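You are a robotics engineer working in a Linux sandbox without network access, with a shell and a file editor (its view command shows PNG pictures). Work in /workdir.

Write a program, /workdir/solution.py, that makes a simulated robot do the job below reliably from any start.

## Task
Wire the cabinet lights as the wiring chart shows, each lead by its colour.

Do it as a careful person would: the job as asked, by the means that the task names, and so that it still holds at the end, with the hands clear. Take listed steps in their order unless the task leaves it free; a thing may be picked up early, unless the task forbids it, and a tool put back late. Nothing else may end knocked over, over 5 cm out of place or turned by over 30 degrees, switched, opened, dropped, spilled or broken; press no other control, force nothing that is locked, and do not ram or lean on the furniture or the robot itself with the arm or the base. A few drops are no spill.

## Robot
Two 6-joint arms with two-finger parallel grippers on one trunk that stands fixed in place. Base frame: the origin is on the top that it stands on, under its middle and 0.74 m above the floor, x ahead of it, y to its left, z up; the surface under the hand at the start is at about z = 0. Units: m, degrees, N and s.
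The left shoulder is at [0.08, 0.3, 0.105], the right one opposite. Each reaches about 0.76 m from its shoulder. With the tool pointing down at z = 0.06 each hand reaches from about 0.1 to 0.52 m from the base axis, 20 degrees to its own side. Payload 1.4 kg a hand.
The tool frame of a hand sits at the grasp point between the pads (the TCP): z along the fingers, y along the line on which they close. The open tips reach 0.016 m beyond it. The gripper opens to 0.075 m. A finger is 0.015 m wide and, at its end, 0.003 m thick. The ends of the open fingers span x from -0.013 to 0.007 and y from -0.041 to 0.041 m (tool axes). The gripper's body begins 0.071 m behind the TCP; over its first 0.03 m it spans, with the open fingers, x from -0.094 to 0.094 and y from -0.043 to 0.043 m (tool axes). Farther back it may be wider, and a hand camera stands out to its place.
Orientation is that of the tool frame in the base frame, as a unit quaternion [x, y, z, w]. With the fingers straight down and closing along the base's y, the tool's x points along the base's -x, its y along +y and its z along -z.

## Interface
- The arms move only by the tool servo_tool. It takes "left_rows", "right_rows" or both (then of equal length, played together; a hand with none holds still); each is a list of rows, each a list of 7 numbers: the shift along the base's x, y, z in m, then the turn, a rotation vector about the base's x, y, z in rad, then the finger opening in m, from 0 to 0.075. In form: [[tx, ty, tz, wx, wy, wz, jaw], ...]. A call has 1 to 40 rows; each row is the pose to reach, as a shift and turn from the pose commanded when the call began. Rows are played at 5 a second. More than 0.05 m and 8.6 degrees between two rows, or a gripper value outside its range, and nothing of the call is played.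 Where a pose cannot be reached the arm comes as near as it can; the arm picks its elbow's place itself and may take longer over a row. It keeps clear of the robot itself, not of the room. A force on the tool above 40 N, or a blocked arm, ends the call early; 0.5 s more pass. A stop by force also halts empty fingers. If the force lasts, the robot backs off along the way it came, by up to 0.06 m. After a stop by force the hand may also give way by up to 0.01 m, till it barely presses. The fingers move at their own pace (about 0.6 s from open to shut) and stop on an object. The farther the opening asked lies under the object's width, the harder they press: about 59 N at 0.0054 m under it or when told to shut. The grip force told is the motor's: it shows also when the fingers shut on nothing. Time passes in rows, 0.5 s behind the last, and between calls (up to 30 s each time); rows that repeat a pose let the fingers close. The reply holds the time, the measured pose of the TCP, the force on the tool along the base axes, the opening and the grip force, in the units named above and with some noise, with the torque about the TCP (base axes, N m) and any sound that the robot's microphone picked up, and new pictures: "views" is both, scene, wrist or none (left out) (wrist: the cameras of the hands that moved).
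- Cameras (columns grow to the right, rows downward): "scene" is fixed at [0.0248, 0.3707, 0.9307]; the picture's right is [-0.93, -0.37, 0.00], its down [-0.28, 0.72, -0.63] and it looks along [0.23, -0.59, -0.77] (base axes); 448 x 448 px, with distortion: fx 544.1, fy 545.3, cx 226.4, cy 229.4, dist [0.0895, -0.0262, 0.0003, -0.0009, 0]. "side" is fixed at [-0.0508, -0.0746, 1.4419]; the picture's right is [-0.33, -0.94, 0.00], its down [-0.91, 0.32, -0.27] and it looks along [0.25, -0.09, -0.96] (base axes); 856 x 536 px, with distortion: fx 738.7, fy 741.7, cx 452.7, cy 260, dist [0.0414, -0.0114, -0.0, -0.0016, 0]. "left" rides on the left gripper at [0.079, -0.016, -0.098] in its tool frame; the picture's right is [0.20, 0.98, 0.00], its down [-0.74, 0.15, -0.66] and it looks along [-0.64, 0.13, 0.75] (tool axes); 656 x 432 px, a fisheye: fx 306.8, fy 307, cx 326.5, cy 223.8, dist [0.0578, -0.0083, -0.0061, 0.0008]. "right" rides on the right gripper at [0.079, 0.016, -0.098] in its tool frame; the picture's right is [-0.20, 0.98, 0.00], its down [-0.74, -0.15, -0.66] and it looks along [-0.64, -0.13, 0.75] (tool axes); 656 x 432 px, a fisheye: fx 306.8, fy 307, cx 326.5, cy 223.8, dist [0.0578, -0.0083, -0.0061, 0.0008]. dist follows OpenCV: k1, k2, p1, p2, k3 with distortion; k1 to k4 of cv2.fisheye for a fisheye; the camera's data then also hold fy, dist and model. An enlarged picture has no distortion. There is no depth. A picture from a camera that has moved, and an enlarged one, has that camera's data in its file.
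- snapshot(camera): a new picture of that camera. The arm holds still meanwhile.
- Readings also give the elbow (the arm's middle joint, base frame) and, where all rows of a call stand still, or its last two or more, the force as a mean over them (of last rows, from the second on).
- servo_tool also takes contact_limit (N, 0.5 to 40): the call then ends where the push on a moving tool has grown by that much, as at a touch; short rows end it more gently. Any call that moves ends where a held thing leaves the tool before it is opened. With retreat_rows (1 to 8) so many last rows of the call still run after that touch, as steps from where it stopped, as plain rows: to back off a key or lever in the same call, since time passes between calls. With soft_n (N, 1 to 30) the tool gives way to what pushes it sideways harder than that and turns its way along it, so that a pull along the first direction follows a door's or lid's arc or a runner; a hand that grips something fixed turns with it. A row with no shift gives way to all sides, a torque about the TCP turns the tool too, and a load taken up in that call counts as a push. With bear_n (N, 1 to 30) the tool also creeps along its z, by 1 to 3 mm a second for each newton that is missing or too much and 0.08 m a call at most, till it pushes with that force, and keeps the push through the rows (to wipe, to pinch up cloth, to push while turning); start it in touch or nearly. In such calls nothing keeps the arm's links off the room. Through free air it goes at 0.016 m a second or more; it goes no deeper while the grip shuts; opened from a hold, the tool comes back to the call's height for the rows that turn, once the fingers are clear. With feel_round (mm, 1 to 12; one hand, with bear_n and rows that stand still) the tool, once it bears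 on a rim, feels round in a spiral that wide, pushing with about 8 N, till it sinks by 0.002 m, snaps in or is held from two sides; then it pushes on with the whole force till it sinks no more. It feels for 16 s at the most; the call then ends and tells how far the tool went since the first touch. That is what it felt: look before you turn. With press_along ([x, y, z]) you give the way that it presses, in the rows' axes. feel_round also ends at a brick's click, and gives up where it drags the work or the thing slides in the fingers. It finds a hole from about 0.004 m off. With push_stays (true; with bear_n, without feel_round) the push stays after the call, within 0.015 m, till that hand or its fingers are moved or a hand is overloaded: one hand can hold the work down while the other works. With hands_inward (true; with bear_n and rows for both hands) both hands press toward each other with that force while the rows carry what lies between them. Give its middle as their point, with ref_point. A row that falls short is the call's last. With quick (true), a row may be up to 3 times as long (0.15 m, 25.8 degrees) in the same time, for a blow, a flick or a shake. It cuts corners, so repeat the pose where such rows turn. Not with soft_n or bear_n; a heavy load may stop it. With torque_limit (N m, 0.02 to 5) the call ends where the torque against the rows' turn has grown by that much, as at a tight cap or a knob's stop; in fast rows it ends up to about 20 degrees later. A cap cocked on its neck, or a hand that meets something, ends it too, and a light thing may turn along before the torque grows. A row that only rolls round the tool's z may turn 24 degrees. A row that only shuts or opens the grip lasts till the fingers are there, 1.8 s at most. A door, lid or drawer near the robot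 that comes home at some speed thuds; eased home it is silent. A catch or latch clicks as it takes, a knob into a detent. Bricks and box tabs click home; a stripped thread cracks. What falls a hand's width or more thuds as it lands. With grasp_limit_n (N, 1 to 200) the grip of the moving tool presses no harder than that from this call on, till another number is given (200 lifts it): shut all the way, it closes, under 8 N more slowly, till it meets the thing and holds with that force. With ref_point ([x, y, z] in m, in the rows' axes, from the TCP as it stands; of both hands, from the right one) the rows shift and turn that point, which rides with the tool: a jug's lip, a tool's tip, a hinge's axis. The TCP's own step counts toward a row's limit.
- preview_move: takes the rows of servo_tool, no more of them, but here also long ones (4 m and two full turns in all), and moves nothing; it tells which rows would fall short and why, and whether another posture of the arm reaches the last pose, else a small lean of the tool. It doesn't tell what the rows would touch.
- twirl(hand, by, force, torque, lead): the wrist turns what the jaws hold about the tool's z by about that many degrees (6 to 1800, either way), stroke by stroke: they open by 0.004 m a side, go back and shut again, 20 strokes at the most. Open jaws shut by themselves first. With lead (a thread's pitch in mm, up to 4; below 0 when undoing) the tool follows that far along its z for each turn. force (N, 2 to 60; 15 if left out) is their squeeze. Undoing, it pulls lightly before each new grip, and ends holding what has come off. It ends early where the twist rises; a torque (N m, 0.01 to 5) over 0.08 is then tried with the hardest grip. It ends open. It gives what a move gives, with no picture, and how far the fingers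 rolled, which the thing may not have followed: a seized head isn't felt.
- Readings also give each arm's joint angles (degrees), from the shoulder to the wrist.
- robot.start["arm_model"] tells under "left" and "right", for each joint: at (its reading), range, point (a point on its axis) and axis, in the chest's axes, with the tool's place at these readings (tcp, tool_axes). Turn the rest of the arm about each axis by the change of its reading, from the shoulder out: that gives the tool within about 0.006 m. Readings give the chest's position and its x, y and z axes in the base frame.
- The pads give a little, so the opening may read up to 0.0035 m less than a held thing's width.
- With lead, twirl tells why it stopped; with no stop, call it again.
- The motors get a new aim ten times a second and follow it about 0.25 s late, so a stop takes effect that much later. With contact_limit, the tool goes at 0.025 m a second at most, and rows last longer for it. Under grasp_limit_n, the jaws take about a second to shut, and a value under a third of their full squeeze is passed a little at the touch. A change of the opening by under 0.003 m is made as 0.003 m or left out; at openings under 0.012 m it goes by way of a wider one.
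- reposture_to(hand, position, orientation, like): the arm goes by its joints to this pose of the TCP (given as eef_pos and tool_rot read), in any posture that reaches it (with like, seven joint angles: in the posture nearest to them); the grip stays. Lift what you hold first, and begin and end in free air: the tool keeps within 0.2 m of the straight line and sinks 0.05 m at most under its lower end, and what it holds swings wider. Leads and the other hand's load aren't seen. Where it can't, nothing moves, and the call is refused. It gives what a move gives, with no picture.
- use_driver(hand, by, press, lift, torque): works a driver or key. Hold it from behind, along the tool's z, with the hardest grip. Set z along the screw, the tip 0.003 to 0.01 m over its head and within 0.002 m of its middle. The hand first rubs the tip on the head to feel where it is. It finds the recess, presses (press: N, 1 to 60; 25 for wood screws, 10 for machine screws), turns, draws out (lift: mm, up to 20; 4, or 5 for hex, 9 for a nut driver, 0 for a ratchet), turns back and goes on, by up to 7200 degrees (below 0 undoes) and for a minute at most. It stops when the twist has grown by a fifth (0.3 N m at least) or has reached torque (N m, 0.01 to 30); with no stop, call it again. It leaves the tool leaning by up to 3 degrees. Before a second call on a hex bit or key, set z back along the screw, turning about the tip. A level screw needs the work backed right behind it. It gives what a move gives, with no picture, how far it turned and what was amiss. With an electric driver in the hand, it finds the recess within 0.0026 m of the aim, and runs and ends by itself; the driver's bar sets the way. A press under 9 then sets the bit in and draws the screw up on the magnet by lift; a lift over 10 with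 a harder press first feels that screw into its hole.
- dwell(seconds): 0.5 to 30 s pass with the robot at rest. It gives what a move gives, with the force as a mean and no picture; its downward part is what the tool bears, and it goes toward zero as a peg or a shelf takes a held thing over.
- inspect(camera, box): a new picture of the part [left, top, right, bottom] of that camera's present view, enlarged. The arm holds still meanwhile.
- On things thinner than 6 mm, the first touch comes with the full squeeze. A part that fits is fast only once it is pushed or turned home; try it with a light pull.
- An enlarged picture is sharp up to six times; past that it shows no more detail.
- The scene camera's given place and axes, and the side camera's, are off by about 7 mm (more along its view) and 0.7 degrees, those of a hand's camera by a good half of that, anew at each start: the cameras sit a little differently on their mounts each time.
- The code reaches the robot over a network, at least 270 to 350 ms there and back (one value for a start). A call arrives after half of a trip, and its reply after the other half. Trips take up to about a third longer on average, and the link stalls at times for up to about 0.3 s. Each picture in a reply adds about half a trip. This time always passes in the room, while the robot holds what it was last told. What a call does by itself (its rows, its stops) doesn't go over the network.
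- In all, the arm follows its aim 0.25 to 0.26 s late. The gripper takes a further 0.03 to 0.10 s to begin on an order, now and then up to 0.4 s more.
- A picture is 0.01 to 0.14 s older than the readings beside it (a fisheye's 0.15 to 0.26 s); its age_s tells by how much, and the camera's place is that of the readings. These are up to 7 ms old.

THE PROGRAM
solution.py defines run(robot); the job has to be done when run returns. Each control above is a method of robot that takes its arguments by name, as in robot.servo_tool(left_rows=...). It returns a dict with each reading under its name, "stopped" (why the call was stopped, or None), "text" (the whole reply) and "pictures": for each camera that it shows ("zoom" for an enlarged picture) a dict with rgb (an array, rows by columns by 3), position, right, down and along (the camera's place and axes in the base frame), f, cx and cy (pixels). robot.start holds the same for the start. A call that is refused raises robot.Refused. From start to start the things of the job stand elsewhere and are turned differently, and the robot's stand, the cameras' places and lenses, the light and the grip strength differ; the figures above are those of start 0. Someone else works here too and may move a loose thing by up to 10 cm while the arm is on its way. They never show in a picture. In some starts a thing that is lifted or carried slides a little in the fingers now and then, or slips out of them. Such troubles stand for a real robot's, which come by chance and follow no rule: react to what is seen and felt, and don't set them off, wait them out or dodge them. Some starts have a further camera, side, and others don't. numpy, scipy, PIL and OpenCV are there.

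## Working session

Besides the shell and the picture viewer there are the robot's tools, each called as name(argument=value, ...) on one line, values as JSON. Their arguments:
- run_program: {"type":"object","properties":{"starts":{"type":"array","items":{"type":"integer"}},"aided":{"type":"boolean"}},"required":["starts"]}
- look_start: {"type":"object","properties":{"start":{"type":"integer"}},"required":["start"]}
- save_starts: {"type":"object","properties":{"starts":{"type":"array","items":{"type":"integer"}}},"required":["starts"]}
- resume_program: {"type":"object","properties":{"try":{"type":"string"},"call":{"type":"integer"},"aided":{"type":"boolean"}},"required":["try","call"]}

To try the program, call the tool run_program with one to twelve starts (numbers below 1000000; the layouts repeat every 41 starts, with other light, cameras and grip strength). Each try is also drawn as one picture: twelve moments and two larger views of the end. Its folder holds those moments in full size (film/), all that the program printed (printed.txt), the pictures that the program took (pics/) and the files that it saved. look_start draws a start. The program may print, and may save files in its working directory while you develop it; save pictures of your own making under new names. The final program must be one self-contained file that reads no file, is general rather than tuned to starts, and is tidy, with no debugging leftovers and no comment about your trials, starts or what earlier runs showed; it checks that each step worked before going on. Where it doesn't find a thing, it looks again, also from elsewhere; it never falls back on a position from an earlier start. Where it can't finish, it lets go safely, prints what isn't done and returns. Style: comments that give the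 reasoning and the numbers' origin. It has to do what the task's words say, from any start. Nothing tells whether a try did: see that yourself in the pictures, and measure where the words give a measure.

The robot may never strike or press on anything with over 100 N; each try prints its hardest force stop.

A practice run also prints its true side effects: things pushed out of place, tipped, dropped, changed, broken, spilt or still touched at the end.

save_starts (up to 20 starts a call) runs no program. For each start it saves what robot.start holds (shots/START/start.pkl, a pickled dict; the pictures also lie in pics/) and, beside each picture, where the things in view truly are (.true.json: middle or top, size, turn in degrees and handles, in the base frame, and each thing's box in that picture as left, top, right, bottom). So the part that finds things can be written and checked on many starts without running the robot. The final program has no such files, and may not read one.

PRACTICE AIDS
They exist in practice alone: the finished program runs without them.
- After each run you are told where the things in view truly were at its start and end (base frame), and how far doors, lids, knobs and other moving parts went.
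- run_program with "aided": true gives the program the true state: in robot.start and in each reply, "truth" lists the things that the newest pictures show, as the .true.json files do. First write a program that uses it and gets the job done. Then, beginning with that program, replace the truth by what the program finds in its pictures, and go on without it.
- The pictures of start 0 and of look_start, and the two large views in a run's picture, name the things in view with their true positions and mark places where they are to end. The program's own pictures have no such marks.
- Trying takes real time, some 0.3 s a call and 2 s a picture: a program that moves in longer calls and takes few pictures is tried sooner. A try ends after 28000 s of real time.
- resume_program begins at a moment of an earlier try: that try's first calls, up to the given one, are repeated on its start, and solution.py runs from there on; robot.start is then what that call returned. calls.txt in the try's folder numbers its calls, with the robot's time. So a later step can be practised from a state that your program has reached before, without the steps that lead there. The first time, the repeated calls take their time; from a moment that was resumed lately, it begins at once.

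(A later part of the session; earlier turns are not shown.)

```bash
cd /workdir; cat parts/p9*.py
```

```text
# ---------------------------------------------------------------------------
# Handling a plug
# ---------------------------------------------------------------------------

class Hands:
    """The steps with one plug: taking it, carrying it, plugging it in, letting go."""

    def __init__(self, bench):
        self.bench = bench
        self.doubts = 0  # plugs laid down again, one after another, because they did not look right in the hand
        self.robot = bench.robot  #D

    def pick(self, arm, sighting, grip, jaw):
        """Takes a plug off the table by its body; gives the grip as it turned out."""
        colour, plug = sighting.colour, sighting.pose
        arm.jaw = jaw
        arm.move(at_height(plug, CARRY_HEIGHT) @ grip, plug.shifted(0.03 * Z) @ grip)
        picture = arm.take()
        arm.locate(picture)
        near, agreement = fit_plug(colour, [picture], plug, [4 * MM, 3 * MM, 0.2 * MM, 1e-4, 1 * DEG, 6 * DEG])
        print("  hover", picture.n, round(agreement, 2), mm((plug.inverse() @ near).t), dg(plug.step_to(near)[5]))  #D
        note(self.bench, "hover", arm, [picture], colour, near, plug)  #D
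        shares = TableView(picture).shares(near, range(-23, -2, 2), range(-3, 4))
        if agreement < PLUG_THERE or max(shares.values()) > shares[colour] + 0.4:
            print("  shares", shares)  #D
            raise Setback(f"the {colour} plug no longer lies there")
        plug = lying(near(PLUG_MIDDLE), heading_of(near))

        arm.move(plug.shifted(5 * MM * Z) @ grip, pace=0.012)
        pictures = [arm.take(), arm.take(grip.inverse()(PLUG_MIDDLE), 170)]
        arm.locate(*pictures)
        before = plug  #D
        plug, agreement = fit_plug(colour, pictures[::-1], plug, [2 * MM, 2 * MM, 0.15 * MM, 1e-4, 1 * DEG, 3 * DEG])
        print("  low", pictures[0].n, round(agreement, 2), mm((before.inverse() @ plug).t), dg(before.step_to(plug)[3:]))  #D
        note(self.bench, "low", arm, pictures, colour, plug)  #D
        if agreement < PLUG_THERE:
            raise Setback(f"the {colour} plug is not between the fingers")
        self.grasp(arm, plug @ grip, PLUG_RADIUS)
        arm.set_jaw(0.0)
        print("  squeezed", arm.opening)  #D
        return centred(plug.inverse() @ arm.pose())

    def grasp(self, arm, pose, radius):
        """Lowers the hand the last few millimetres and shuts it lightly on a round thing, or on a plug."""
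        self.bench.forget_views()
        left = arm.glide(pose, FINGER_TIP, -Z, (2, 0, 0), (1.3, 1.3, 0.8))
        if np.linalg.norm(left[:2]) > 4.5 * MM or left[2] < -2.2 * MM:  # standing on a cable leaves 3 mm
            raise Setback(f"something is in the {arm.hand} hand's way")
        arm.set_jaw(0.0, LIGHT_SQUEEZE)
        print("  shut", arm.opening)  #D
        if not max(2 * radius - 3.5 * MM, 0.3 * MM) < arm.opening < 2 * PLUG_RADIUS + 1.2 * MM:  # the pads give up to 3.5 mm
            raise Setback("the fingers did not shut on what they should")

    def lift(self, arm, frame, covered):
        """The poses that raise what was just taken at a frame; from under something it is first drawn out backward."""
        pose = arm.pose()
        if covered:
            drawn = pose.shifted(-0.04 * frame.R[:, 0] + 5 * MM * Z)
            if arm.reaches(drawn, drawn.shifted(0.06 * Z)) and self.has_room(drawn, 0.012):
                return [drawn, drawn.shifted((CARRY_HEIGHT - 11 * MM) * Z)]
        return [pose.shifted((CARRY_HEIGHT - PLUG_RADIUS) * Z)]

    def has_room(self, tool, jaw):
        """Whether the hand can come down to this pose without meeting the rail or a plug in it."""
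        points = tool(hand_points(jaw))
        return not (on_rail(points, 1.5 * MM) or any(under_plug(points, socket) for socket in self.bench.filled))

    def pinch(self, arm, colour, hold, grip, jaw):
        """Takes a lead, by its plug or its cable, where the frame hold lies on it."""
        arm.jaw = jaw
        arm.move(hold.shifted(CARRY_HEIGHT * Z) @ grip, hold.shifted(0.035 * Z) @ grip)
        picture = arm.take()
        arm.locate(picture)
        view, offsets = TableView(picture), np.arange(-9, 10)
        lead = view.read(view.maps[colour], hold(zone(range(-6, 7, 3), offsets))).reshape(5, -1).mean(0)
        note(self.bench, "pinch", arm, [picture], colour, hold)  #D
        print("  pinch", picture.n, round(lead.max(), 2), view.read(view.seen, hold.t[None]))  #D
        if lead.max() < 0.3 and view.read(view.seen, hold.t[None])[0] > 0.5:
            raise Setback(f"the {colour} lead no longer lies there")
        hold = hold.shifted(hold.R[:, 1] * MM * (lead @ offsets) / (lead.sum() + 1))
        arm.move(hold.shifted(4 * MM * Z) @ grip, pace=0.012)
        self.grasp(arm, hold @ grip, CABLE_RADIUS)

    def let_go(self, arm):
        """Opens the fingers and lifts the hand clear."""
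        if arm.jaw < JAWS[1]:
            arm.set_jaw(JAWS[1] + 3 * MM)
        pose = arm.pose()
        if pose.t[2] < 0.08:
            up = Z - pose.R[2, 1] * pose.R[:, 1]  # along the pads
            arm.move(pose.shifted(up / up[2] * (0.09 - pose.t[2]) - 8 * MM * X), pace=0.02)

    def put_down(self, arm):
        """Lays what the hand may hold on the mat before the rail, so that it does not fall, and lets go."""
        pose = arm.pose()
        if arm.jaw == 0 and arm.opening > 1 * MM and pose(FINGER_TIP)[2] > 0.012:
            clear = pose.shifted(X * min(-0.065 - pose.t[0], 0))
            low = clear.shifted(Z * (7 * MM - clear(FINGER_TIP)[2]))
            arm.move(clear, low, pace=0.015)
        self.let_go(arm)

    def look_in_hand(self, arm, colour, grip, seat):
        """The grip as it is now: a plug can slide and tip between the pads, but not shift or turn across them."""
        picture = arm.take(grip.inverse()(PLUG_MIDDLE), 130)
        tool = arm.pose()
        picture.pose = tool @ self.bench.calibration.mount(arm.hand)
        blank_out_hand(picture, tool, arm.opening + 1 * MM, 0.003)
        plug, agreement = fit_plug(colour, [picture], tool @ grip.inverse(),
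                                   [2.5 * MM, 0.4 * MM, 0.5 * MM, 1e-4, 4 * DEG, 0.7 * DEG])
        found, change = plug.inverse() @ tool, grip @ tool.inverse() @ plug
        print("  held", picture.n, round(agreement, 2), mm(change(PLUG_TIP) - PLUG_TIP), mm(change(PLUG_MIDDLE) - PLUG_MIDDLE), dg(rotvec(change.R)))  #D
        note(self.bench, "held", arm, [picture], colour, plug, tool @ grip.inverse())  #D
        # A plug as it was taken agrees by 0.7 or more; one that has tipped by 15 degrees, by 0.55.
        # If it has slid back by more than 2.5 mm, the fingers would meet the unit before it is home.
        if (agreement > 0.6 and np.linalg.norm(rotvec(change.R)) < 8 * DEG and change(PLUG_MIDDLE)[0] - PLUG_MIDDLE[0] > -3 * MM
                and arm.reaches(seat.shifted(0.01 * X) @ found, spare=0)):
            self.doubts = 0
            return found
        if self.doubts < 2:
            self.doubts += 1
            raise Setback(f"the {colour} plug has moved in the fingers")
        self.doubts = 0  # the third time the picture is the likelier culprit, and a try does no harm
        return grip

    def route(self, arm, grip, socket):
        """Where to look at a held plug, and its pose in the socket; None if the robot is in its own way.

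        A round plug goes in at any roll, so beside the robot's body the hand can lean away from it.
        """
        readies = [over_mat(socket, grip).shifted(y * Y) for y in (0, -0.08, 0.08, -0.16, 0.16)]
        seats = [Pose(socket_place(socket), rot(X * roll * DEG)) for roll in (0, 36, -36)]
        ready = next((pose for pose in readies if arm.can_pass(at_height(pose, CARRY_HEIGHT) @ grip, pose @ grip)), None)
        seat = next((pose for pose in seats if arm.can_pass(*(pose.shifted(x * X) @ grip for x in (-0.02, 0.01)))), None)
        return ready and seat and (ready, seat)

    def plug_in(self, arm, sighting, grip, jaw, route, covered):
        ready, seat = route
        grip = self.pick(arm, sighting, grip, jaw)
        arm.move(*self.lift(arm, sighting.pose, covered), at_height(ready, CARRY_HEIGHT) @ grip, pace=0.025)
        for offset in np.array([0 * Z, -Z, Z, Y, -Y]) * 1.2 * MM:  # in case the pictures mislead alike each time
            arm.move(ready @ grip, pace=0.015)
            grip = self.look_in_hand(arm, sighting.colour, grip, seat)
            if self.insert(arm, grip, seat.shifted(offset)):
                return self.let_go(arm)
        raise Setback(f"the {sighting.colour} plug does not go in")

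    def insert(self, arm, grip, seat):
        """Pushes a held plug to its seat in a socket. True if it snapped home; otherwise it is drawn out again."""
        tip = grip.inverse()(PLUG_TIP)
        socket = min(SOCKETS, key=lambda name: abs(SOCKETS[name] * MM - seat.t[1]))  #D
        line = seat.shifted(-BARREL_LENGTH * X) @ grip  # the hand with the tip at the unit's face
        arm.move(line.shifted(-8 * MM * X), pace=0.015)
        pictures = [arm.take(), arm.take(tip, 220)]
        if not arm.locate(*pictures):
            raise Setback("the rail is not to be seen")
        note(self.bench, "near", arm, pictures, self.bench.wiring[socket], arm.pose() @ grip.inverse())  #D
        # The socket's mouth takes a tip that is up to 1.5 mm off.
        left = arm.glide(line.shifted(-1.5 * MM * X), tip, X, (3, 1.5, 0.7, 0.3, 0, 0, 0), (1.5, 0.55, 0.55))
        if np.linalg.norm(left) > 3.5 * MM:
            return False
        arm.nudge((left[0] + 3.5 * MM) * X, tip)  # into the mouth before any force, which would shift it sideways
        print("  mouth", self.robot.n, mm(arm.pose()(tip) - socket_place(socket)))  #D
        push = Push(arm, line(tip), tip)
        push.socket, push.bench = socket, self.bench  #D
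        try:
            if push.enters():
                push.home()
        except Setback as setback:
            print(f"A push broke off: {setback}.")
        return push.ease_off(None if push.snapped() else -8 * MM)

    def press_again(self, arm, grip, socket, gap):
        """Takes a plug that stands out of its socket by gap, and pushes it home."""
        plug = seated(socket, gap)
        arm.jaw = JAWS[0]
        arm.move(at_height(plug, CARRY_HEIGHT) @ grip, plug.shifted(5 * MM * Z) @ grip, pace=0.02)
        if not arm.locate(arm.take()):
            raise Setback("the rail is not to be seen")
        self.grasp(arm, plug @ grip, PLUG_RADIUS)
        arm.set_jaw(0.0)
        push = Push(arm, socket_place(socket), arm.pose().inverse()(plug(PLUG_TIP)))
        push.socket, push.bench = socket, self.bench  #D
        push(8)
        push.home()
        push.ease_off(None)
        self.let_go(arm)


class Push:
    """Pushing a held plug along a socket's axis; mouth is where its tip meets the unit's face."""

    def __init__(self, arm, mouth, tip):
        self.arm, self.mouth, self.tip = arm, mouth, tip
        self.line = arm.pose().shifted(mouth - arm.pose()(tip))
        self.snaps = arm.sounds["snap"]

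    def __call__(self, force, rise=0.0):
        """Pushes with this force (N), aiming the tip that far (mm) above the axis."""
        depth = max(self.arm.pose()(self.tip)[0], 0) + 1 * MM
        self.arm.guide(self.line.shifted(depth * X + rise * MM * Z), push=force * X, point=self.tip)
        print("  push", self.arm.robot.n, force, rise, mm(self.arm.pose()(self.tip) - socket_place(self.socket)), dg(self.line.step_to(self.arm.pose())[3:]), held_truth(self.bench, self.socket))  #D

    def snapped(self):
        return self.arm.sounds["snap"] > self.snaps

    def enters(self):
        """Whether a light push takes the tip in: it then goes 6 mm deep, and otherwise slides off on the face."""
        self(5)
        self(11)
        true = self.arm.pose_under_load()(self.tip) - self.mouth
        print("  load", self.arm.robot.n, mm(true), mm(true + self.mouth - self.arm.pose()(self.tip)))  #D
        return self.snapped() or true[0] > 3.5 * MM and np.linalg.norm(true[1:]) < 3.5 * MM

    def home(self):
        """It snaps at 15 to 24 N, but only if it is straight. One that has tipped is rocked back, then the other way."""
        for force in (16, 20, 23):
            if not self.snapped():
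                self(force)
        back = np.sign(self.mouth[2] - self.arm.pose()(self.tip)[2])
        for force, rise in ((20, 3), (23, 6), (20, -3), (23, -6)):
            if not self.snapped():
                self(force, rise * back)

    def ease_off(self, depth):
        """Takes the force off with the tip at this depth, or where it is. True if the plug snapped home."""
        if depth is None:  # a plug that is home reads 10 to 12 mm deep, and 4 more while the links are bent
            depth = min(self.arm.pose()(self.tip)[0] - 4 * MM, 12 * MM)
        self.arm.guide(self.line.shifted(depth * X), rows=4)
        print("  relax", self.arm.robot.n, self.snapped(), mm(self.arm.pose()(self.tip) - socket_place(self.socket)), held_truth(self.bench, self.socket))  #D
        return self.snapped()


# ---------------------------------------------------------------------------
# The job
# ---------------------------------------------------------------------------

class Job:
    """Chooses the next step from what the bench shows, until every plug is in."""

    STEPS = 60  # the job takes about twelve

    def __init__(self, robot):
        self.bench = Bench(robot)
        self.hands = Hands(self.bench)
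        self.robot = robot  #D
        self.colour = None  # the lead in hand
        self.proud = []  # the sockets whose plugs stood out at the last look
        self.setbacks, self.made_way, self.drawn, self.moved, self.pressed = (Counter() for _ in range(5))

    # -- Which plug next ----------------------------------------------------

    def side_of(self, point, colour):
        """Where a point is from the loop that this lead makes when it is wired."""
        left, right = (socket_place(socket)[1] for socket in self.bench.sockets_of(colour))
        return ("behind" if point[0] < -0.175 else "left" if point[1] > left + 0.03 else
                "right" if point[1] < right - 0.03 else "under")

    def partner(self, sighting):
        """Where the other end of a lead is, loose or in its socket; as a list, since it may be unknown."""
        bench, colour = self.bench, sighting.colour
        return ([one.pose(PLUG_MIDDLE) for one in bench.loose(colour) if not overlap(one.pose, sighting.pose)]
                + [socket_place(socket) for socket in bench.filled.intersection(bench.sockets_of(colour))])[:1]

    def beyond(self, point, socket, colour):
        """Whether the wired loop of this lead would lie on a point, or between it and a socket."""
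        return self.side_of(point, colour) not in ("behind", self.side_of(socket_place(socket), colour))

    def pairs(self, colour, plugs):
        """A lead's loose plugs with their sockets: the left plug goes to the left socket."""
        sockets = self.bench.open_sockets(colour)
< truncated lines 273-310 >
...(other) for plug in self.bench.loose(colour)
                   for _, other in plug.view.crossings(colour, plug.view.trace(colour, plug.pose), wary=False))

    def next_lead(self):
        """A lead that is begun is finished; else one on top, with the least in its way. Setbacks pass the turn on."""
        def cost(colour):
            return (5 * len(self.bench.open_sockets(colour)) + len(self.in_the_way(colour)) + 2.2 * self.lies_under(colour)
                    + 1.2 * self.setbacks[colour] - 2.5 * (self.made_way[colour] > 0))

        print("  costs", [(colour, len(self.in_the_way(colour)), self.lies_under(colour)) for colour in COLOURS if self.bench.open_sockets(colour)])  #D
        return min((colour for colour in COLOURS if self.bench.open_sockets(colour)), key=cost)

    def advance(self, colour):
        """One step with a lead: a plug into its socket, or something moved so that this can be done."""
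        bench = self.bench
        plugs = bench.find(colour)
        print("plugs", self.robot.n, colour, [(round(p.score, 2), *mm(p.pose.t[:2]).round().tolist(), round(heading_of(p.pose) / DEG)) for p in plugs])  #D
        if not plugs:
            raise Setback(f"no loose {colour} plug is to be seen")
        if self.made_way[colour] < 4:
            for blocker, _ in self.in_the_way(colour):
                bench.look_at(blocker.pose(PLUG_NECK))
            for blocker, socket in self.in_the_way(colour):
                if blocker.view in bench.views:
                    self.made_way[colour] += 1
                    if self.draw_out(blocker, socket) or self.move_aside(blocker, socket, colour):
                        return
        turns = self.turns(colour, bench.loose(colour, fresh=True))
        for plug, socket in turns:
            if self.draw_out(plug, socket) or bench.tries(plug) < 2 and self.plug_in(plug, socket):
                return
        if not any(self.move_aside(plug, socket) for plug, socket in turns):
            raise Setback(f"no hand reaches a {colour} plug")

    # -- Into the socket ----------------------------------------------------

    def ways_in(self, plug, socket):
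        """The arms and grips that reach from where a plug lies into the socket, best first."""
        for lean in LEANS:
            grip = plugging_grip(lean)
            for arm in self.bench.nearest_arms(socket_place(socket)):
                if (arm.reaches(seated(socket, -0.01) @ grip, over_mat(socket, grip) @ grip)
                        and arm.reaches(plug @ grip, at_height(plug, CARRY_HEIGHT) @ grip)):
                    yield arm, grip

    def tip_covered(self, plug):
        return (any(under_plug(plug(PLUG_SHAPE), socket) for socket in self.bench.filled)
                or self.bench.clutter(plug @ Pose(8 * MM * X, np.eye(3)), PLUG_RADIUS, JAWS[1]) > CLEAN)

    def plug_in(self, sighting, socket):
        """Plugs it in from where it lies and looks whether it sits. False if it cannot be taken for that."""
        bench, plug = self.bench, sighting.pose
        middle = plug @ Pose(PLUG_MIDDLE, np.eye(3))
        if bench.clutter(middle, PLUG_RADIUS, JAWS[0]) > CLEAN:
            bench.look_at(plug(PLUG_NECK))
        jaws = [jaw for jaw in JAWS if bench.clutter(middle, PLUG_RADIUS, jaw) < CLEAN]
        print("  clutter", [round(float(bench.clutter(middle, PLUG_RADIUS, jaw)), 2) for jaw in JAWS])  #D
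        for arm, grip in self.ways_in(plug, socket) if jaws else ():
            jaw = next((jaw for jaw in jaws if self.hands.has_room(plug @ grip, jaw)), None)
            if not jaw:
                continue
            bench.use(arm)
            route = arm.can_pass(at_height(plug, CARRY_HEIGHT) @ grip, plug @ grip) and self.hands.route(arm, grip, socket)
            if not route:
                continue
            print("plug in", self.robot.n, sighting.colour, mm(plug.t[:2]), socket, arm.hand, dg(np.arcsin(grip.R[0, 2])), jaw, self.tip_covered(plug))  #D
            with bench.attempt(sighting, None):
                self.hands.plug_in(arm, sighting, grip, jaw, route, self.tip_covered(plug))
            bench.filled.add(socket)
            self.drawn[sighting.colour] = self.moved[sighting.colour] = 0
            if bench.check(socket)[socket] is None:
                raise Setback(f"the {sighting.colour} plug has not stayed in {socket}")
            return True
        return False

    def take_stock(self):
        """Looks at every socket, and pushes home a plug that stands out. True if they all sit."""
        bench, gaps = self.bench, {}
        for colour in dict.fromkeys(bench.wiring.values()):
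            gaps.update(bench.check(*bench.sockets_of(colour)))
        # A latched plug measures within 1.5 mm, or 3 mm if its cable pulls; one that is not latched, 2 to 5 mm.
        limit = 1.5 * MM if bench.latched() < len(bench.filled) else 4 * MM
        self.proud = sorted((socket for socket in bench.filled if gaps[socket] > limit), key=gaps.get, reverse=True)
        for socket in self.proud:
            for arm, grip in self.ways_in(seated(socket, gaps[socket]), socket) if self.pressed[socket] < 2 else ():
                self.pressed[socket] += 1
                bench.use(arm)
                print("press again", self.robot.n, socket, mm(gaps[socket]))  #D
                self.hands.press_again(arm, grip, socket, gaps[socket])
                return self.take_stock()
        bench.sounds["pop"] += bench.latched() - len(bench.filled)  # what is seen settles the count
        return len(bench.filled) == len(SOCKETS)

    # -- Out of the way -----------------------------------------------------

    def holds(self, sighting, frames, first):
        """Ways to take a lead at the frames of its trace from the first on, cleanest and nearest first."""
        bench, found = self.bench, []
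        for k in range(first, len(frames) - 1, 2):
            radius = PLUG_RADIUS if k < ON_PLUG else CABLE_RADIUS
            company = bench.company(sighting.colour, frames[k])
            if all(bench.open_sockets(other) for other in company):  # a wired lead must not be caught with it
                found += [(max(bench.clutter(frames[k], radius, jaw), CLEAN / 2) + 0.1 * len(company)
                           + 0.0025 * (k - first) + 0.01 * (jaw != JAWS[0]), k, jaw) for jaw in JAWS]
        found.sort()
        skip = 2 * max(bench.tries(sighting) - 1, 0) % max(len(found), 1)  # what has failed is not tried alike again
        for _, k, jaw in found[skip:] + found[:skip]:
            for lean, turn, arm in product(np.array([10, 0, 22, -12, 33]) * DEG, (0, np.pi), bench.nearest_arms(frames[k].t)):
                grip = pinching_grip(lean, turn)
                if self.can_stand(arm, frames[k], grip, jaw):
                    yield arm, k, grip, jaw

    def can_stand(self, arm, frame, grip, jaw):
        return self.hands.has_room(frame @ grip, jaw) and arm.reaches(frame @ grip, frame.shifted(CARRY_HEIGHT * Z) @ grip)

    def takes_arm(self, arm, grip, *frames):
        """Clears the way for an arm; whether it can then go down at these frames."""
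        self.bench.use(arm)
        return arm.can_pass(*[frame.shifted(height * Z) @ grip for frame in frames for height in (CARRY_HEIGHT, 0)])

    def draw_out(self, sighting, socket):
        """Pulls a plug out by its cable from under another lead. False if none lies on it, or it cannot be done.

        Lifted as it lies, it would take a loose lead along, or hook a wired one and pull its plugs out.
        """
        bench, colour, view = self.bench, sighting.colour, sighting.view
        frames = view.trace(colour, sighting.pose)
        crossed = [k for k, other in view.crossings(colour, frames[:40])
                   if (k <= NEAR_PLUG if bench.open_sockets(other) else
                       k < ON_PLUG or self.beyond(sighting.pose(PLUG_MIDDLE), socket, other))]
        if not crossed or self.drawn[colour] >= 3:
            return False
        last = max(crossed)
        length = 5 * MM * last + 0.03  # till the tip is 2 cm past that lead
        print("  crossed", colour, view.crossings(colour, frames), len(frames))  #D
        for arm, k, grip, jaw in self.holds(sighting, frames, max(last + 3, 9)):
            hold = frames[k]
            for bend in np.array([0, 25, -25, 50, -50]) * DEG:
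                end = hold @ Pose(rot(Z * bend) @ X * -length, rot(Z * bend))
                if (bench.tether(colour, end.t) < LEAD_LENGTH - 5 * MM * k - 0.02 and self.can_stand(arm, end, grip, JAWS[0])
                        and self.takes_arm(arm, grip, hold, end)):
                    print("draw", self.robot.n, colour, mm(sighting.pose.t[:2]), "crossed", last, "hold", k, jaw, arm.hand, "to", mm(end.t[:2]), dg(bend))  #D
                    self.drawn[colour] += 1
                    with bench.attempt(sighting, sighting.pose.shifted(end.t - hold.t)):
                        self.hands.pinch(arm, colour, hold, grip, jaw)
                        arm.move(*[frame.shifted(height * MM * Z) @ grip  # just over what else lies there
                                   for frame, height in ((hold, 13), (end, 13), (end, 3))], pace=0.012)
                        self.hands.let_go(arm)
                    return True
        return False

    def places(self, sighting, socket, keep_off):
        """Poses on the table to which a plug can be moved, best first: bare, near, and under no other lead."""
        bench, colour, plug = self.bench, sighting.colour, sighting.pose
        target, mate = socket_place(socket), next(other for other in bench.sockets_of(colour) if other != socket)
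        order, partner = np.sign(target[1] - socket_place(mate)[1]), self.partner(sighting)
        loops = [other for other in COLOURS if other == keep_off or not bench.open_sockets(other)]
        room = zone(range(-44, 21, 4), range(-22, 23, 4))
        pull = 0.6 + 0.5 * self.moved[colour]  # each move that was not enough makes the next one bolder
        found = []
        for x in (-0.05, -0.08, -0.11, -0.14, -0.2):
            for y in np.arange(max(min(plug.t[1], target[1]) - 0.18, -0.5), min(max(plug.t[1], target[1]) + 0.18, 0.5), 0.02):
                sides = [[self.side_of(point, other) for point in [(x, y)] + partner] for other in loops]
                # Not under a loop, nor across it from the other end; and the two ends stay in their order.
                fault = (sum((both[0] == "under") + 0.2 * (set(both) == {"left", "right"}) for both in sides)
                         + 0.3 * any(order * (y - point[1]) < 0.04 for point in partner))
                for heading in np.array([0, -25, 25, -50, 50, -75, 75]) * DEG:
                    place = lying((x, y), heading)
                    if not (overlap(place, plug) and abs(wrap(heading - heading_of(plug))) < 20 * DEG
                            or any(under_plug(place(PLUG_SHAPE), other) for other in bench.filled)
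                            or bench.tether(colour, place.t) > LEAD_LENGTH - 0.08):
                        found.append((fault + 2.5 * bench.crowding(colour, place(room)) + 0.06 * abs(heading)
                                      + 0.8 * np.linalg.norm(place.t - plug.t) + pull * np.linalg.norm(place.t - target), place))
        return [place for _, place in sorted(found, key=lambda pair: pair[0])]

    def move_aside(self, sighting, socket, keep_off=None):
        """Lays a plug where it can be taken for its socket, and off the place of the lead keep_off. False if it cannot."""
        bench, colour, plug = self.bench, sighting.colour, sighting.pose

        def will_do(place):  # the stiff cable may take a plug part of the way back
            sprung = lying(place(PLUG_MIDDLE) + 0.03 * unit(plug.t - place.t), np.mean([heading_of(place), heading_of(plug)]))
            return any(self.ways_in(place, socket)) and (keep_off or any(self.ways_in(sprung, socket)))

        places = list(islice(filter(will_do, self.places(sighting, socket, keep_off)), 25))
        self.moved[colour] += not keep_off
        frames, covered = sighting.view.trace(colour, plug), self.tip_covered(plug)
        wired = [k for k, other in sighting.view.crossings(colour, frames, wary=False) if not bench.open_sockets(other)]
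        for arm, k, grip, jaw in self.holds(sighting, frames[:min([k for k in wired if k > 3] + [22])], 2):
            hold = frames[k]
            for place in places:
                end = place @ plug.inverse() @ hold
                if not self.can_stand(arm, end, grip, JAWS[0]):
                    continue
                if not self.takes_arm(arm, grip, hold, end):
                    break
                print("aside", self.robot.n, colour, keep_off, mm(plug.t[:2]), "hold", k, jaw, arm.hand, dg(heading_of(grip)), "to", places.index(place), mm(place.t[:2]), dg(heading_of(place)), covered)  #D
                with bench.attempt(sighting, place):
                    self.hands.pinch(arm, colour, hold, grip, jaw)
                    arm.move(*self.hands.lift(arm, hold, covered or k > 4),
                             *[end.shifted(height * Z) @ grip for height in (CARRY_HEIGHT - PLUG_RADIUS, 3 * MM)], pace=0.025)
                    self.hands.let_go(arm)
                return True
        return False

    # -- The whole ----------------------------------------------------------

    def step(self):
        """Does the next thing. True once every plug is seen to sit."""
        bench, self.colour = self.bench, None
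        if not bench.wiring:
            bench.prepare()
        if (len(bench.filled) == len(SOCKETS) or len(bench.filled) != bench.latched()) and self.take_stock():
            return True
        self.colour = self.next_lead()
        self.advance(self.colour)
        return False

    def recover(self):
        """Leaves the hands empty and above everything, as gently as it can be done."""
        self.bench.forget_views()
        for arm in self.bench.working:
            for step in (self.hands.put_down, self.hands.let_go, self.hands.let_go):
                with suppress(Setback):
                    step(arm)
                    break

    def run(self):
        bench, done = self.bench, False
        for _ in range(self.STEPS):
            try:
                done = self.step()
            except Setback as setback:
                print("SETBACK", self.robot.n, end=" ")  #D
                print(f"Setback: {setback}.")
                self.setbacks[self.colour] += 1
                self.recover()
            if done or not bench.wiring and self.setbacks[None] > 1:
                break
        for arm in bench.working:
            with suppress(Setback):
                bench.park(arm)
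        undone = [socket for socket in SOCKETS if socket not in bench.filled or socket in self.proud]
        print("All four leads are wired as the chart shows." if done and not undone else
              f"Not done: {', '.join(undone) or 'the last check'}.")
```

```bash
cd /workdir; sed -n 268,315p parts/p9_job.py
```

```text
        return self.side_of(point, colour) not in ("behind", self.side_of(socket_place(socket), colour))

    def pairs(self, colour, plugs):
        """A lead's loose plugs with their sockets: the left plug goes to the left socket."""
        sockets = self.bench.open_sockets(colour)
        if len(plugs) == 1 and len(sockets) == 2:
            middle = np.mean([socket_place(socket)[1] for socket in sockets])
            return [(plugs[0], sockets[int(plugs[0].pose.t[1] > middle)])]
        return list(zip(sorted(plugs, key=lambda plug: -plug.pose(PLUG_MIDDLE)[1]), sockets))

    def turns(self, colour, plugs):
        """Those pairs that may go next, best first.

        The plug that leads the way goes first: any other way carries one end across the other
        and twists the lead into a loop.
        """
        pairs = self.pairs(colour, plugs)
        if len(pairs) < 2:
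            return pairs
        (left, left_socket), (right, right_socket) = pairs
        gaps = socket_place(left_socket)[1] - right.pose.t[1], left.pose.t[1] - socket_place(right_socket)[1]
        order = np.argsort(gaps)[::-1]
        return [pairs[k] for k in order if k == order[0] or gaps[k] > 0.045]

    def in_the_way(self, colour):
        """The plugs of other leads that this one would trap, each with its socket; those that lead the way first.

        A plug is trapped under the loop, or beyond it while its cable runs through underneath.
        """
        found = []
        for other in COLOURS:
            plugs = self.bench.loose(other) if other != colour else []
            first = self.turns(other, plugs)[:1]
            for plug, socket in first + [pair for pair in self.pairs(other, plugs) if pair not in first]:
                sides = [self.side_of(point, colour) for point in [plug.pose(PLUG_MIDDLE)] + self.partner(plug)]
                if (plug.score > SURE - 0.1 and self.beyond(plug.pose(PLUG_MIDDLE), socket, colour)
                        and (sides[0] == "under" or sides[-1] not in (sides[0], "behind"))):
                    found.append((plug, socket))
        return found

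    def lies_under(self, colour):
        """Whether another loose lead lies across this one, and would be dragged along with it."""
        return any(self.bench.open_sockets(other) for plug in self.bench.loose(colour)
                   for _, other in plug.view.crossings(colour, plug.view.trace(colour, plug.pose), wary=False))

    def next_lead(self):
        """A lead that is begun is finished; else one on top, with the least in its way. Setbacks pass the turn on."""
        def cost(colour):
```

```bash
cd /workdir; cat parts/p8_bench.py parts/p7_grip.py
```

```text
# ---------------------------------------------------------------------------
# What is where
# ---------------------------------------------------------------------------

SURE = 0.67  # a plug in plain view scores more than this; crossed cables and shadows less
CLEAN = 0.08  # a cable across the strips beside a plug covers 0.1 to 0.3 of them


class Bench:
    """The arms, and what their cameras have shown of the sockets and of the table."""

    def __init__(self, robot):
        self.robot = robot
        self.calibration = Calibration(robot.start)
        self.sounds = Counter()
        self.arms = [Arm(robot, self.calibration, hand, self.sounds) for hand in HANDS]
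        self.working = list(self.arms)  # the arms that are not parked
        self.unchecked = list(self.arms)  # the arms whose camera has not yet been set by its fingertips
        self.rail_found = False
        self.wiring = None  # socket: colour
        self.filled = set()  # the sockets that were seen to hold their plug
        self.views = []  # of the table, since anything on it was last moved
        self.looked_at = []  # the spots of those views
        self.sightings = []  # of loose plugs; older ones stay until their place is seen again
        self.failures = []  # the sightings with which a step went wrong

    def prepare(self):
        """Finds the rail, looks over the table before it, and reads the chart."""
        if not self.rail_found:
            self.find_rail()
            self.rail_found = True
        for k, y in enumerate((0.33, 0.11, -0.11, -0.33)):
            for x in (-0.13, -0.24)[::(-1) ** k]:
                self.look_at((x, y))
        self.read_chart()

    def find_rail(self):
        """Places the rail where both hands' cameras agree on it: one alone may be fooled by a small part of it."""
        for outlook in (None, (0.35, 0.21, 0.2), (0.28, 0.18, 0.22), (0.33, 0.27, 0.24)):
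            pictures = []
            for arm in self.arms:
                if outlook:
                    place = np.array(outlook) * [1, np.sign(arm.chain.points[0][1]), 1]
                    arm.move(self.calibration.rail().inverse() @ Pose(place, tool_axes(0, 10 * DEG)))
                pictures.append(arm.take() if outlook else Picture(self.robot.start["pictures"][arm.hand]))
                blank_out_hand(pictures[-1], arm.read, arm.opening, 0.04)
            for place in search_rail(pictures)[:3]:
                self.calibration.begin(place)
                if all(arm.locate(picture) for arm, picture in zip(self.arms, pictures)):
                    return
        raise Setback("the rail is not to be found")

    def read_chart(self):
        """Reads the wiring off the chart, from wherever a hand's camera sees it past the fingers."""
        for y, lean in product((0, 0.1, -0.1, 0.2, -0.2), np.array([50, 40, 60]) * DEG):
            R = tool_axes(-np.arctan2(y, 0.43), lean)
            # The fingertips show 32 degrees off the tool's axis; they are to stand over the drawn leads.
            eye = np.array([CHART_LEADS[0] - 0.43, y, 0.185 + 0.43 / np.tan(lean + 32 * DEG)])
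            arm = self.bring(Pose(eye - R @ CAMERA_PLACE, R), eye)
            if arm:
                picture = arm.take()
                picture.pose = arm.pose() @ self.calibration.mount(arm.hand)
                blank_out_hand(picture, arm.pose(), arm.opening, 0.03)
                note(self, "chart", arm, [picture])  #D
                self.wiring = read_chart(picture)
                if self.wiring:
                    return
        raise Setback("the chart is not to be read")

    def park(self, arm):
        side = np.sign(arm.chain.points[0][1])
        rest = Pose([0.3, 0.34 * side, 0.17], tool_axes(10 * DEG * side, 5 * DEG))
        arm.move(self.calibration.rail().inverse() @ rest)

    def use(self, arm):
        """Gets the other arm out of this one's way."""
        for other in self.working:
            if other is not arm:
                self.park(other)
        self.working = [arm]

    def nearest_arms(self, point):
        """The arms by their distance from a point; the one at work is worth 5 cm."""
        return sorted(self.arms, key=lambda arm: np.linalg.norm(arm.shoulder() - point) - 0.05 * (arm in self.working))

    def bring(self, pose, spot, arms=None):
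        """Brings an open hand to a pose for a look, of the arms nearest to a spot; gives that arm, or None."""
        for arm in arms or self.nearest_arms(spot):
            if arm.reaches(pose, spare=2 * DEG):
                self.use(arm)
                if arm.can_pass(pose):
                    arm.jaw = WIDE_OPEN
                    arm.move(pose)
                    return arm
        return None

    def hover_over(self, spot):
        """Brings a hand's camera over a spot; gives that arm, or None if neither reaches."""
        spot = np.r_[spot[:2], 0]
        for height, lean, share in ((0.23, 0, 0), (0.23, 0, 0.5), (0.23, 10, 0.5), (0.2, 0, 0.5), (0.2, 10, 1),
                                    (0.2, 20, 1), (0.2, 30, 1), (0.23, -15, 1)):
            for arm in self.nearest_arms(spot):
                R = tool_axes(share * np.arctan2(*(spot - arm.shoulder())[1::-1]), lean * DEG)
                sight = R @ rot(-Y * 18 * DEG) @ Z  # the middle of what the fingers leave free of the picture
                if self.bring(Pose(spot + sight * height / sight[2] - R @ CAMERA_PLACE, R), spot, [arm]):
                    if arm in self.unchecked and self.calibration.learn_fingertips(
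                            arm.hand, arm.take(FINGER_TIP, 220), arm.opening):
                        self.unchecked.remove(arm)
                    return arm
        return None

    def look_at(self, spot):
        """Looks at the table round a spot, unless that has just been done. True if it did."""
        if any(np.linalg.norm(np.subtract(spot[:2], other)) < 0.05 for other in self.looked_at):
            return False
        self.looked_at.append(spot[:2])
        self.sightings = [old for old in self.sightings
                          if old.view in self.views or np.linalg.norm(old.pose.t[:2] - spot[:2]) > 0.05]
        arm = self.hover_over(spot)
        if arm:
            picture = arm.take()
            arm.locate(picture)
            self.add_view(picture)
            note(self, "survey", arm, [picture])  #D
        return bool(arm)

    def add_view(self, picture):
        for socket in self.filled:
            picture.blank_out(seated(socket)(PLUG_SHAPE[::2]), 0.01)
        view = TableView(picture)
        self.views.append(view)
        self.sightings = [old for old in self.sightings if old.view in self.views or not view.shows(old.pose)]
        self.sightings += [new for colour in COLOURS for new in view.plugs[colour] if self.on_mat(new.pose.t)]

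    def on_mat(self, point):
        """Whether a plug can lie there: the mat ends 18 cm beyond the board's ends, and the robot stands on it."""
        return (abs(point[1]) < BOARD_END * MM + 0.13
                and min(np.linalg.norm((arm.shoulder() - point)[:2]) for arm in self.arms) > 0.1)

    def forget_views(self):
        self.views, self.looked_at = [], []

    def sockets_of(self, colour):
        """A lead's sockets, the left one first."""
        return [socket for socket in self.wiring if self.wiring[socket] == colour]

    def open_sockets(self, colour):
        return [socket for socket in self.sockets_of(colour) if socket not in self.filled]

    def latched(self):
        """How many plugs are home by their sounds: one snaps as it latches, and pops if it is pulled out."""
        return self.sounds["snap"] - self.sounds["pop"]

    def tether(self, colour, point):
        """How far a point is from the socket in which a lead's one plug sits; 0 if none does."""
        return max([np.linalg.norm(point - socket_place(socket))
                    for socket in self.filled.intersection(self.sockets_of(colour))], default=0)

    @contextmanager
    def attempt(self, sighting, place):
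        """Keeps the books on a step that takes a plug to a place on the table, or (None) off it."""
        self.failures.append(sighting)
        yield
        self.failures.pop()
        self.sightings = [one for one in self.sightings if one.colour != sighting.colour or not overlap(one.pose, sighting.pose)]
        if place:
            self.sightings.append(sighting._replace(pose=place))

    def tries(self, sighting):
        return sum(old.colour == sighting.colour and overlap(old.pose, sighting.pose) for old in self.failures)

    def loose(self, colour, fresh=False):
        """The likeliest sightings of a lead's loose plugs, as many as there can be."""
        def merit(one):
            return (one.score - 0.1 * self.tries(one) - 0.15 * (one.view not in self.views)
                    - 0.2 * max(one.view.slant(one.pose.t) - 1.3, 0))

        found = [one for one in self.sightings if one.colour == colour and (one.view in self.views or not fresh)
                 and self.tether(colour, one.pose.t) < LEAD_LENGTH + 0.06]
        return distinct(sorted(found, key=merit, reverse=True))[:len(self.open_sockets(colour))]

    def find(self, colour):
        """A lead's loose plugs, each newly seen from above: looked for where they were, then farther and farther off."""
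        wanted, places = len(self.open_sockets(colour)), [socket_place(socket) for socket in self.sockets_of(colour)]
        known = [one.pose.t for one in self.loose(colour)] or places
        spots = [(x, y) for x in (-0.09, -0.19, -0.27) for y in np.arange(-0.54, 0.55, 0.18)]
        spots.sort(key=lambda spot: np.linalg.norm(spot - np.mean(known, 0)[:2]) + 0.5 * abs(spot[0] + 0.13))
        spots = [spot for spot in spots if self.tether(colour, np.r_[spot, 0]) < LEAD_LENGTH + 0.06]
        searched = 0
        for spot in spots:
            for _ in range(3):
                unclear = [one for one in self.loose(colour) if one.view not in self.views
                           or one.view.slant(one.pose.t) > 1.45 or one.score < SURE]
                if not any(self.look_at(one.pose(PLUG_NECK)) for one in unclear):
                    break
            found = self.loose(colour, fresh=True)
            sure = [one for one in found if one.score > SURE]
            if len(sure) == wanted or (sure and searched >= 2) or (found and searched >= 4):
                break
            searched += self.look_at(spot)
        return self.loose(colour, fresh=True)

    def clutter(self, frame, radius, jaw):
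        """How much lies where the fingers would come down on both sides of a frame, in the steepest view of it."""
        for view in sorted(self.views, key=lambda view: view.slant(frame.t)):
            share, seen = view.beside(frame, radius, jaw / 2 + 5 * MM)
            if seen > 0.7:
                return share
        return 2 * CLEAN

    def company(self, colour, frame):
        """The other leads that touch a cable at a frame or lie within a finger's breadth, in the steepest view of it."""
        view = min(self.views, key=lambda view: view.slant(frame.t) - 9 * view.read(view.seen, frame.t[None])[0])
        shares = view.shares(frame, range(-10, 11, 2), range(-14, 15))
        # A cable along the patch covers 0.15 of it; a grey haze lies round all colours.
        return [other for other in COLOURS if other != colour and shares[other] > (0.1 if other == "grey" else 0.04)]

    def crowding(self, colour, points):
        """The share of these places on the table that is covered; a lead's own cable counts half, the unseen a little."""
        seen = sum(view.read(view.seen, points) for view in self.views)
        covered = sum(view.read(view.covered, points) - 0.5 * view.read(view.maps[colour], points) for view in self.views)
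        return np.mean((covered + 0.001) / (seen + 0.01))

    def check(self, *sockets):
        """Looks from above at sockets; gives for each how far its plug stands out, or None if it is empty."""
        middle = np.mean([socket_place(socket) for socket in sockets], 0)
        # The fingers hide what lies more than 4 cm beyond the spot.
        for ahead, inward in ((-0.025, 0), (0, 0), (-0.05, 0), (-0.025, 0.08), (-0.05, 0.14)):
            arm = self.hover_over(middle + ahead * X - inward * np.sign(middle[1]) * Y)
            if not arm:
                continue
            wide = arm.take()
            close = [arm.take(arm.pose().inverse()(seated(socket)(PLUG_MIDDLE)), 140) for socket in sockets]
            if arm.locate(wide, *close) and all(picture.sees(picture.project(seated(socket)(PlugModel.BODY))).mean() > 0.8
                                                for socket, picture in zip(sockets, close)):
                break
            print("  check hidden", self.robot.n, sockets, ahead)  #D
        else:
            raise Setback(f"{sockets[0]} is not to be seen")
        gaps = {}
        for socket, picture in zip(sockets, close):
            plug, agreement = fit_plug(None, [picture, wide], seated(socket),
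                                       [3 * MM, 0.5 * MM, 0.4 * MM, 1e-4, 2 * DEG, 2 * DEG], PLUG_TIP)
            # The outline agrees by 0.55 to 0.95 where a plug is, and by less than 0.25 where none is.
            gaps[socket] = -plug.t[0] if agreement > 0.35 else None
            (self.filled.discard if gaps[socket] is None else self.filled.add)(socket)
            print("  check", self.robot.n, socket, round(agreement, 2), mm(plug.t - socket_place(socket)), dg(rotvec(plug.R)), held_truth(self, socket))  #D
        note(self, "check", arm, [wide, *close], self.wiring[socket], plug)  #D
        self.add_view(wide)
        return gaps


# ---------------------------------------------------------------------------
# Grips
# ---------------------------------------------------------------------------

JAWS = 0.028, 0.021  # 8 mm clear on each side of a plug, or 4.5 mm where there is less room
CARRY_HEIGHT = 0.07  # of a plug; the units and the plugs in them end at 0.045
# A leaning hand reaches farther and keeps its broad fingers off the units; an upright one sees the plug better.
LEANS = np.array([22, 30, 16, 36]) * DEG
FINGER_WIDTH, FINGER_SLOPE, GRIP_DEPTH = 13 * MM, 42 * DEG, 5 * MM  # the tips end 1 mm above the mat
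CAMERA_PLACE = np.array([0.079, 0, -0.098])
GRIPPER_BODY = np.array([(x, y, z) for x in (-94, 94) for y in (-43, 43) for z in (-71, -101)]) * MM


def plugging_grip(lean):
    """The tool in the plug's frame: as far forward as leaves the fingers 2.5 mm off the unit at the end."""
    rise = (UNIT_TOP - SOCKET_HEIGHT) * MM + GRIP_DEPTH - FINGER_WIDTH * np.sin(lean)
    corner = -2.5 * MM - FINGER_WIDTH * np.cos(lean) - rise * np.tan(FINGER_SLOPE - lean)
    R = tool_axes(0, lean)
    return Pose(corner * X - GRIP_DEPTH * Z - R @ FINGER_TIP, R)


def pinching_grip(lean, turn):
    """The tool in a frame on the table, facing along its x (turn 0) or against it, with the tips at the mat."""
    R = tool_axes(turn, lean)
    middle = R @ (FINGER_TIP - FINGER_WIDTH / 2 * X)
    return Pose((0.5 * MM + FINGER_WIDTH / 2 * abs(np.sin(lean))) * Z - middle, R)


def centred(grip):
    """The grip that closing fingers make of this one: they push the plug to their middle and square it."""
    R = rot(Z * -np.arctan(np.tan(heading_of(grip)))) @ grip.R
    return Pose(grip(FINGER_TIP) * [1, 0, 1] - R @ FINGER_TIP, R)


def seated(socket, gap=0.0):
    """A plug's pose at a socket, this far out."""
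    return Pose(socket_place(socket) - gap * X, np.eye(3))


def over_mat(socket, grip):
    """Where to hold a plug before its socket so that the hand's camera sees all of it against the mat."""
    sight = PLUG_TIP - grip(CAMERA_PLACE)
    return seated(socket, SOCKET_HEIGHT * MM * sight[0] / -sight[2] + 0.025)


def hand_points(opening):
    """Points all over the fingers and the gripper's body, in the tool's frame."""
    fingers = [(part + Y * opening / 2) * [1, side, 1] for part in FINGER_PARTS for side in (-1, 1)]
    return np.concatenate([filled(part, 9) for part in fingers + [GRIPPER_BODY]])


def on_rail(points, margin):
    """Whether any of the points is that near to the rail, which is taken as one block."""
    x, y, z = points.T
    return np.any((x > -margin) & (np.abs(y) < BOARD_END * MM + margin) & (z < UNIT_TOP * MM + margin))


def under_plug(points, socket):
    """Whether any of the points is in or under a plug in this socket, or the stiff first inch of its cable."""
    x, y, z = (points - socket_place(socket)).T
    return np.any((x > -0.06) & (np.abs(y) < PLUG_RADIUS + 3 * MM) & (z < PLUG_RADIUS + 3 * MM))


PLUG_SHAPE = np.r_[PlugModel.BARREL[::8], PlugModel.BODY[::4], PlugModel.SLEEVE[::4]]
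```

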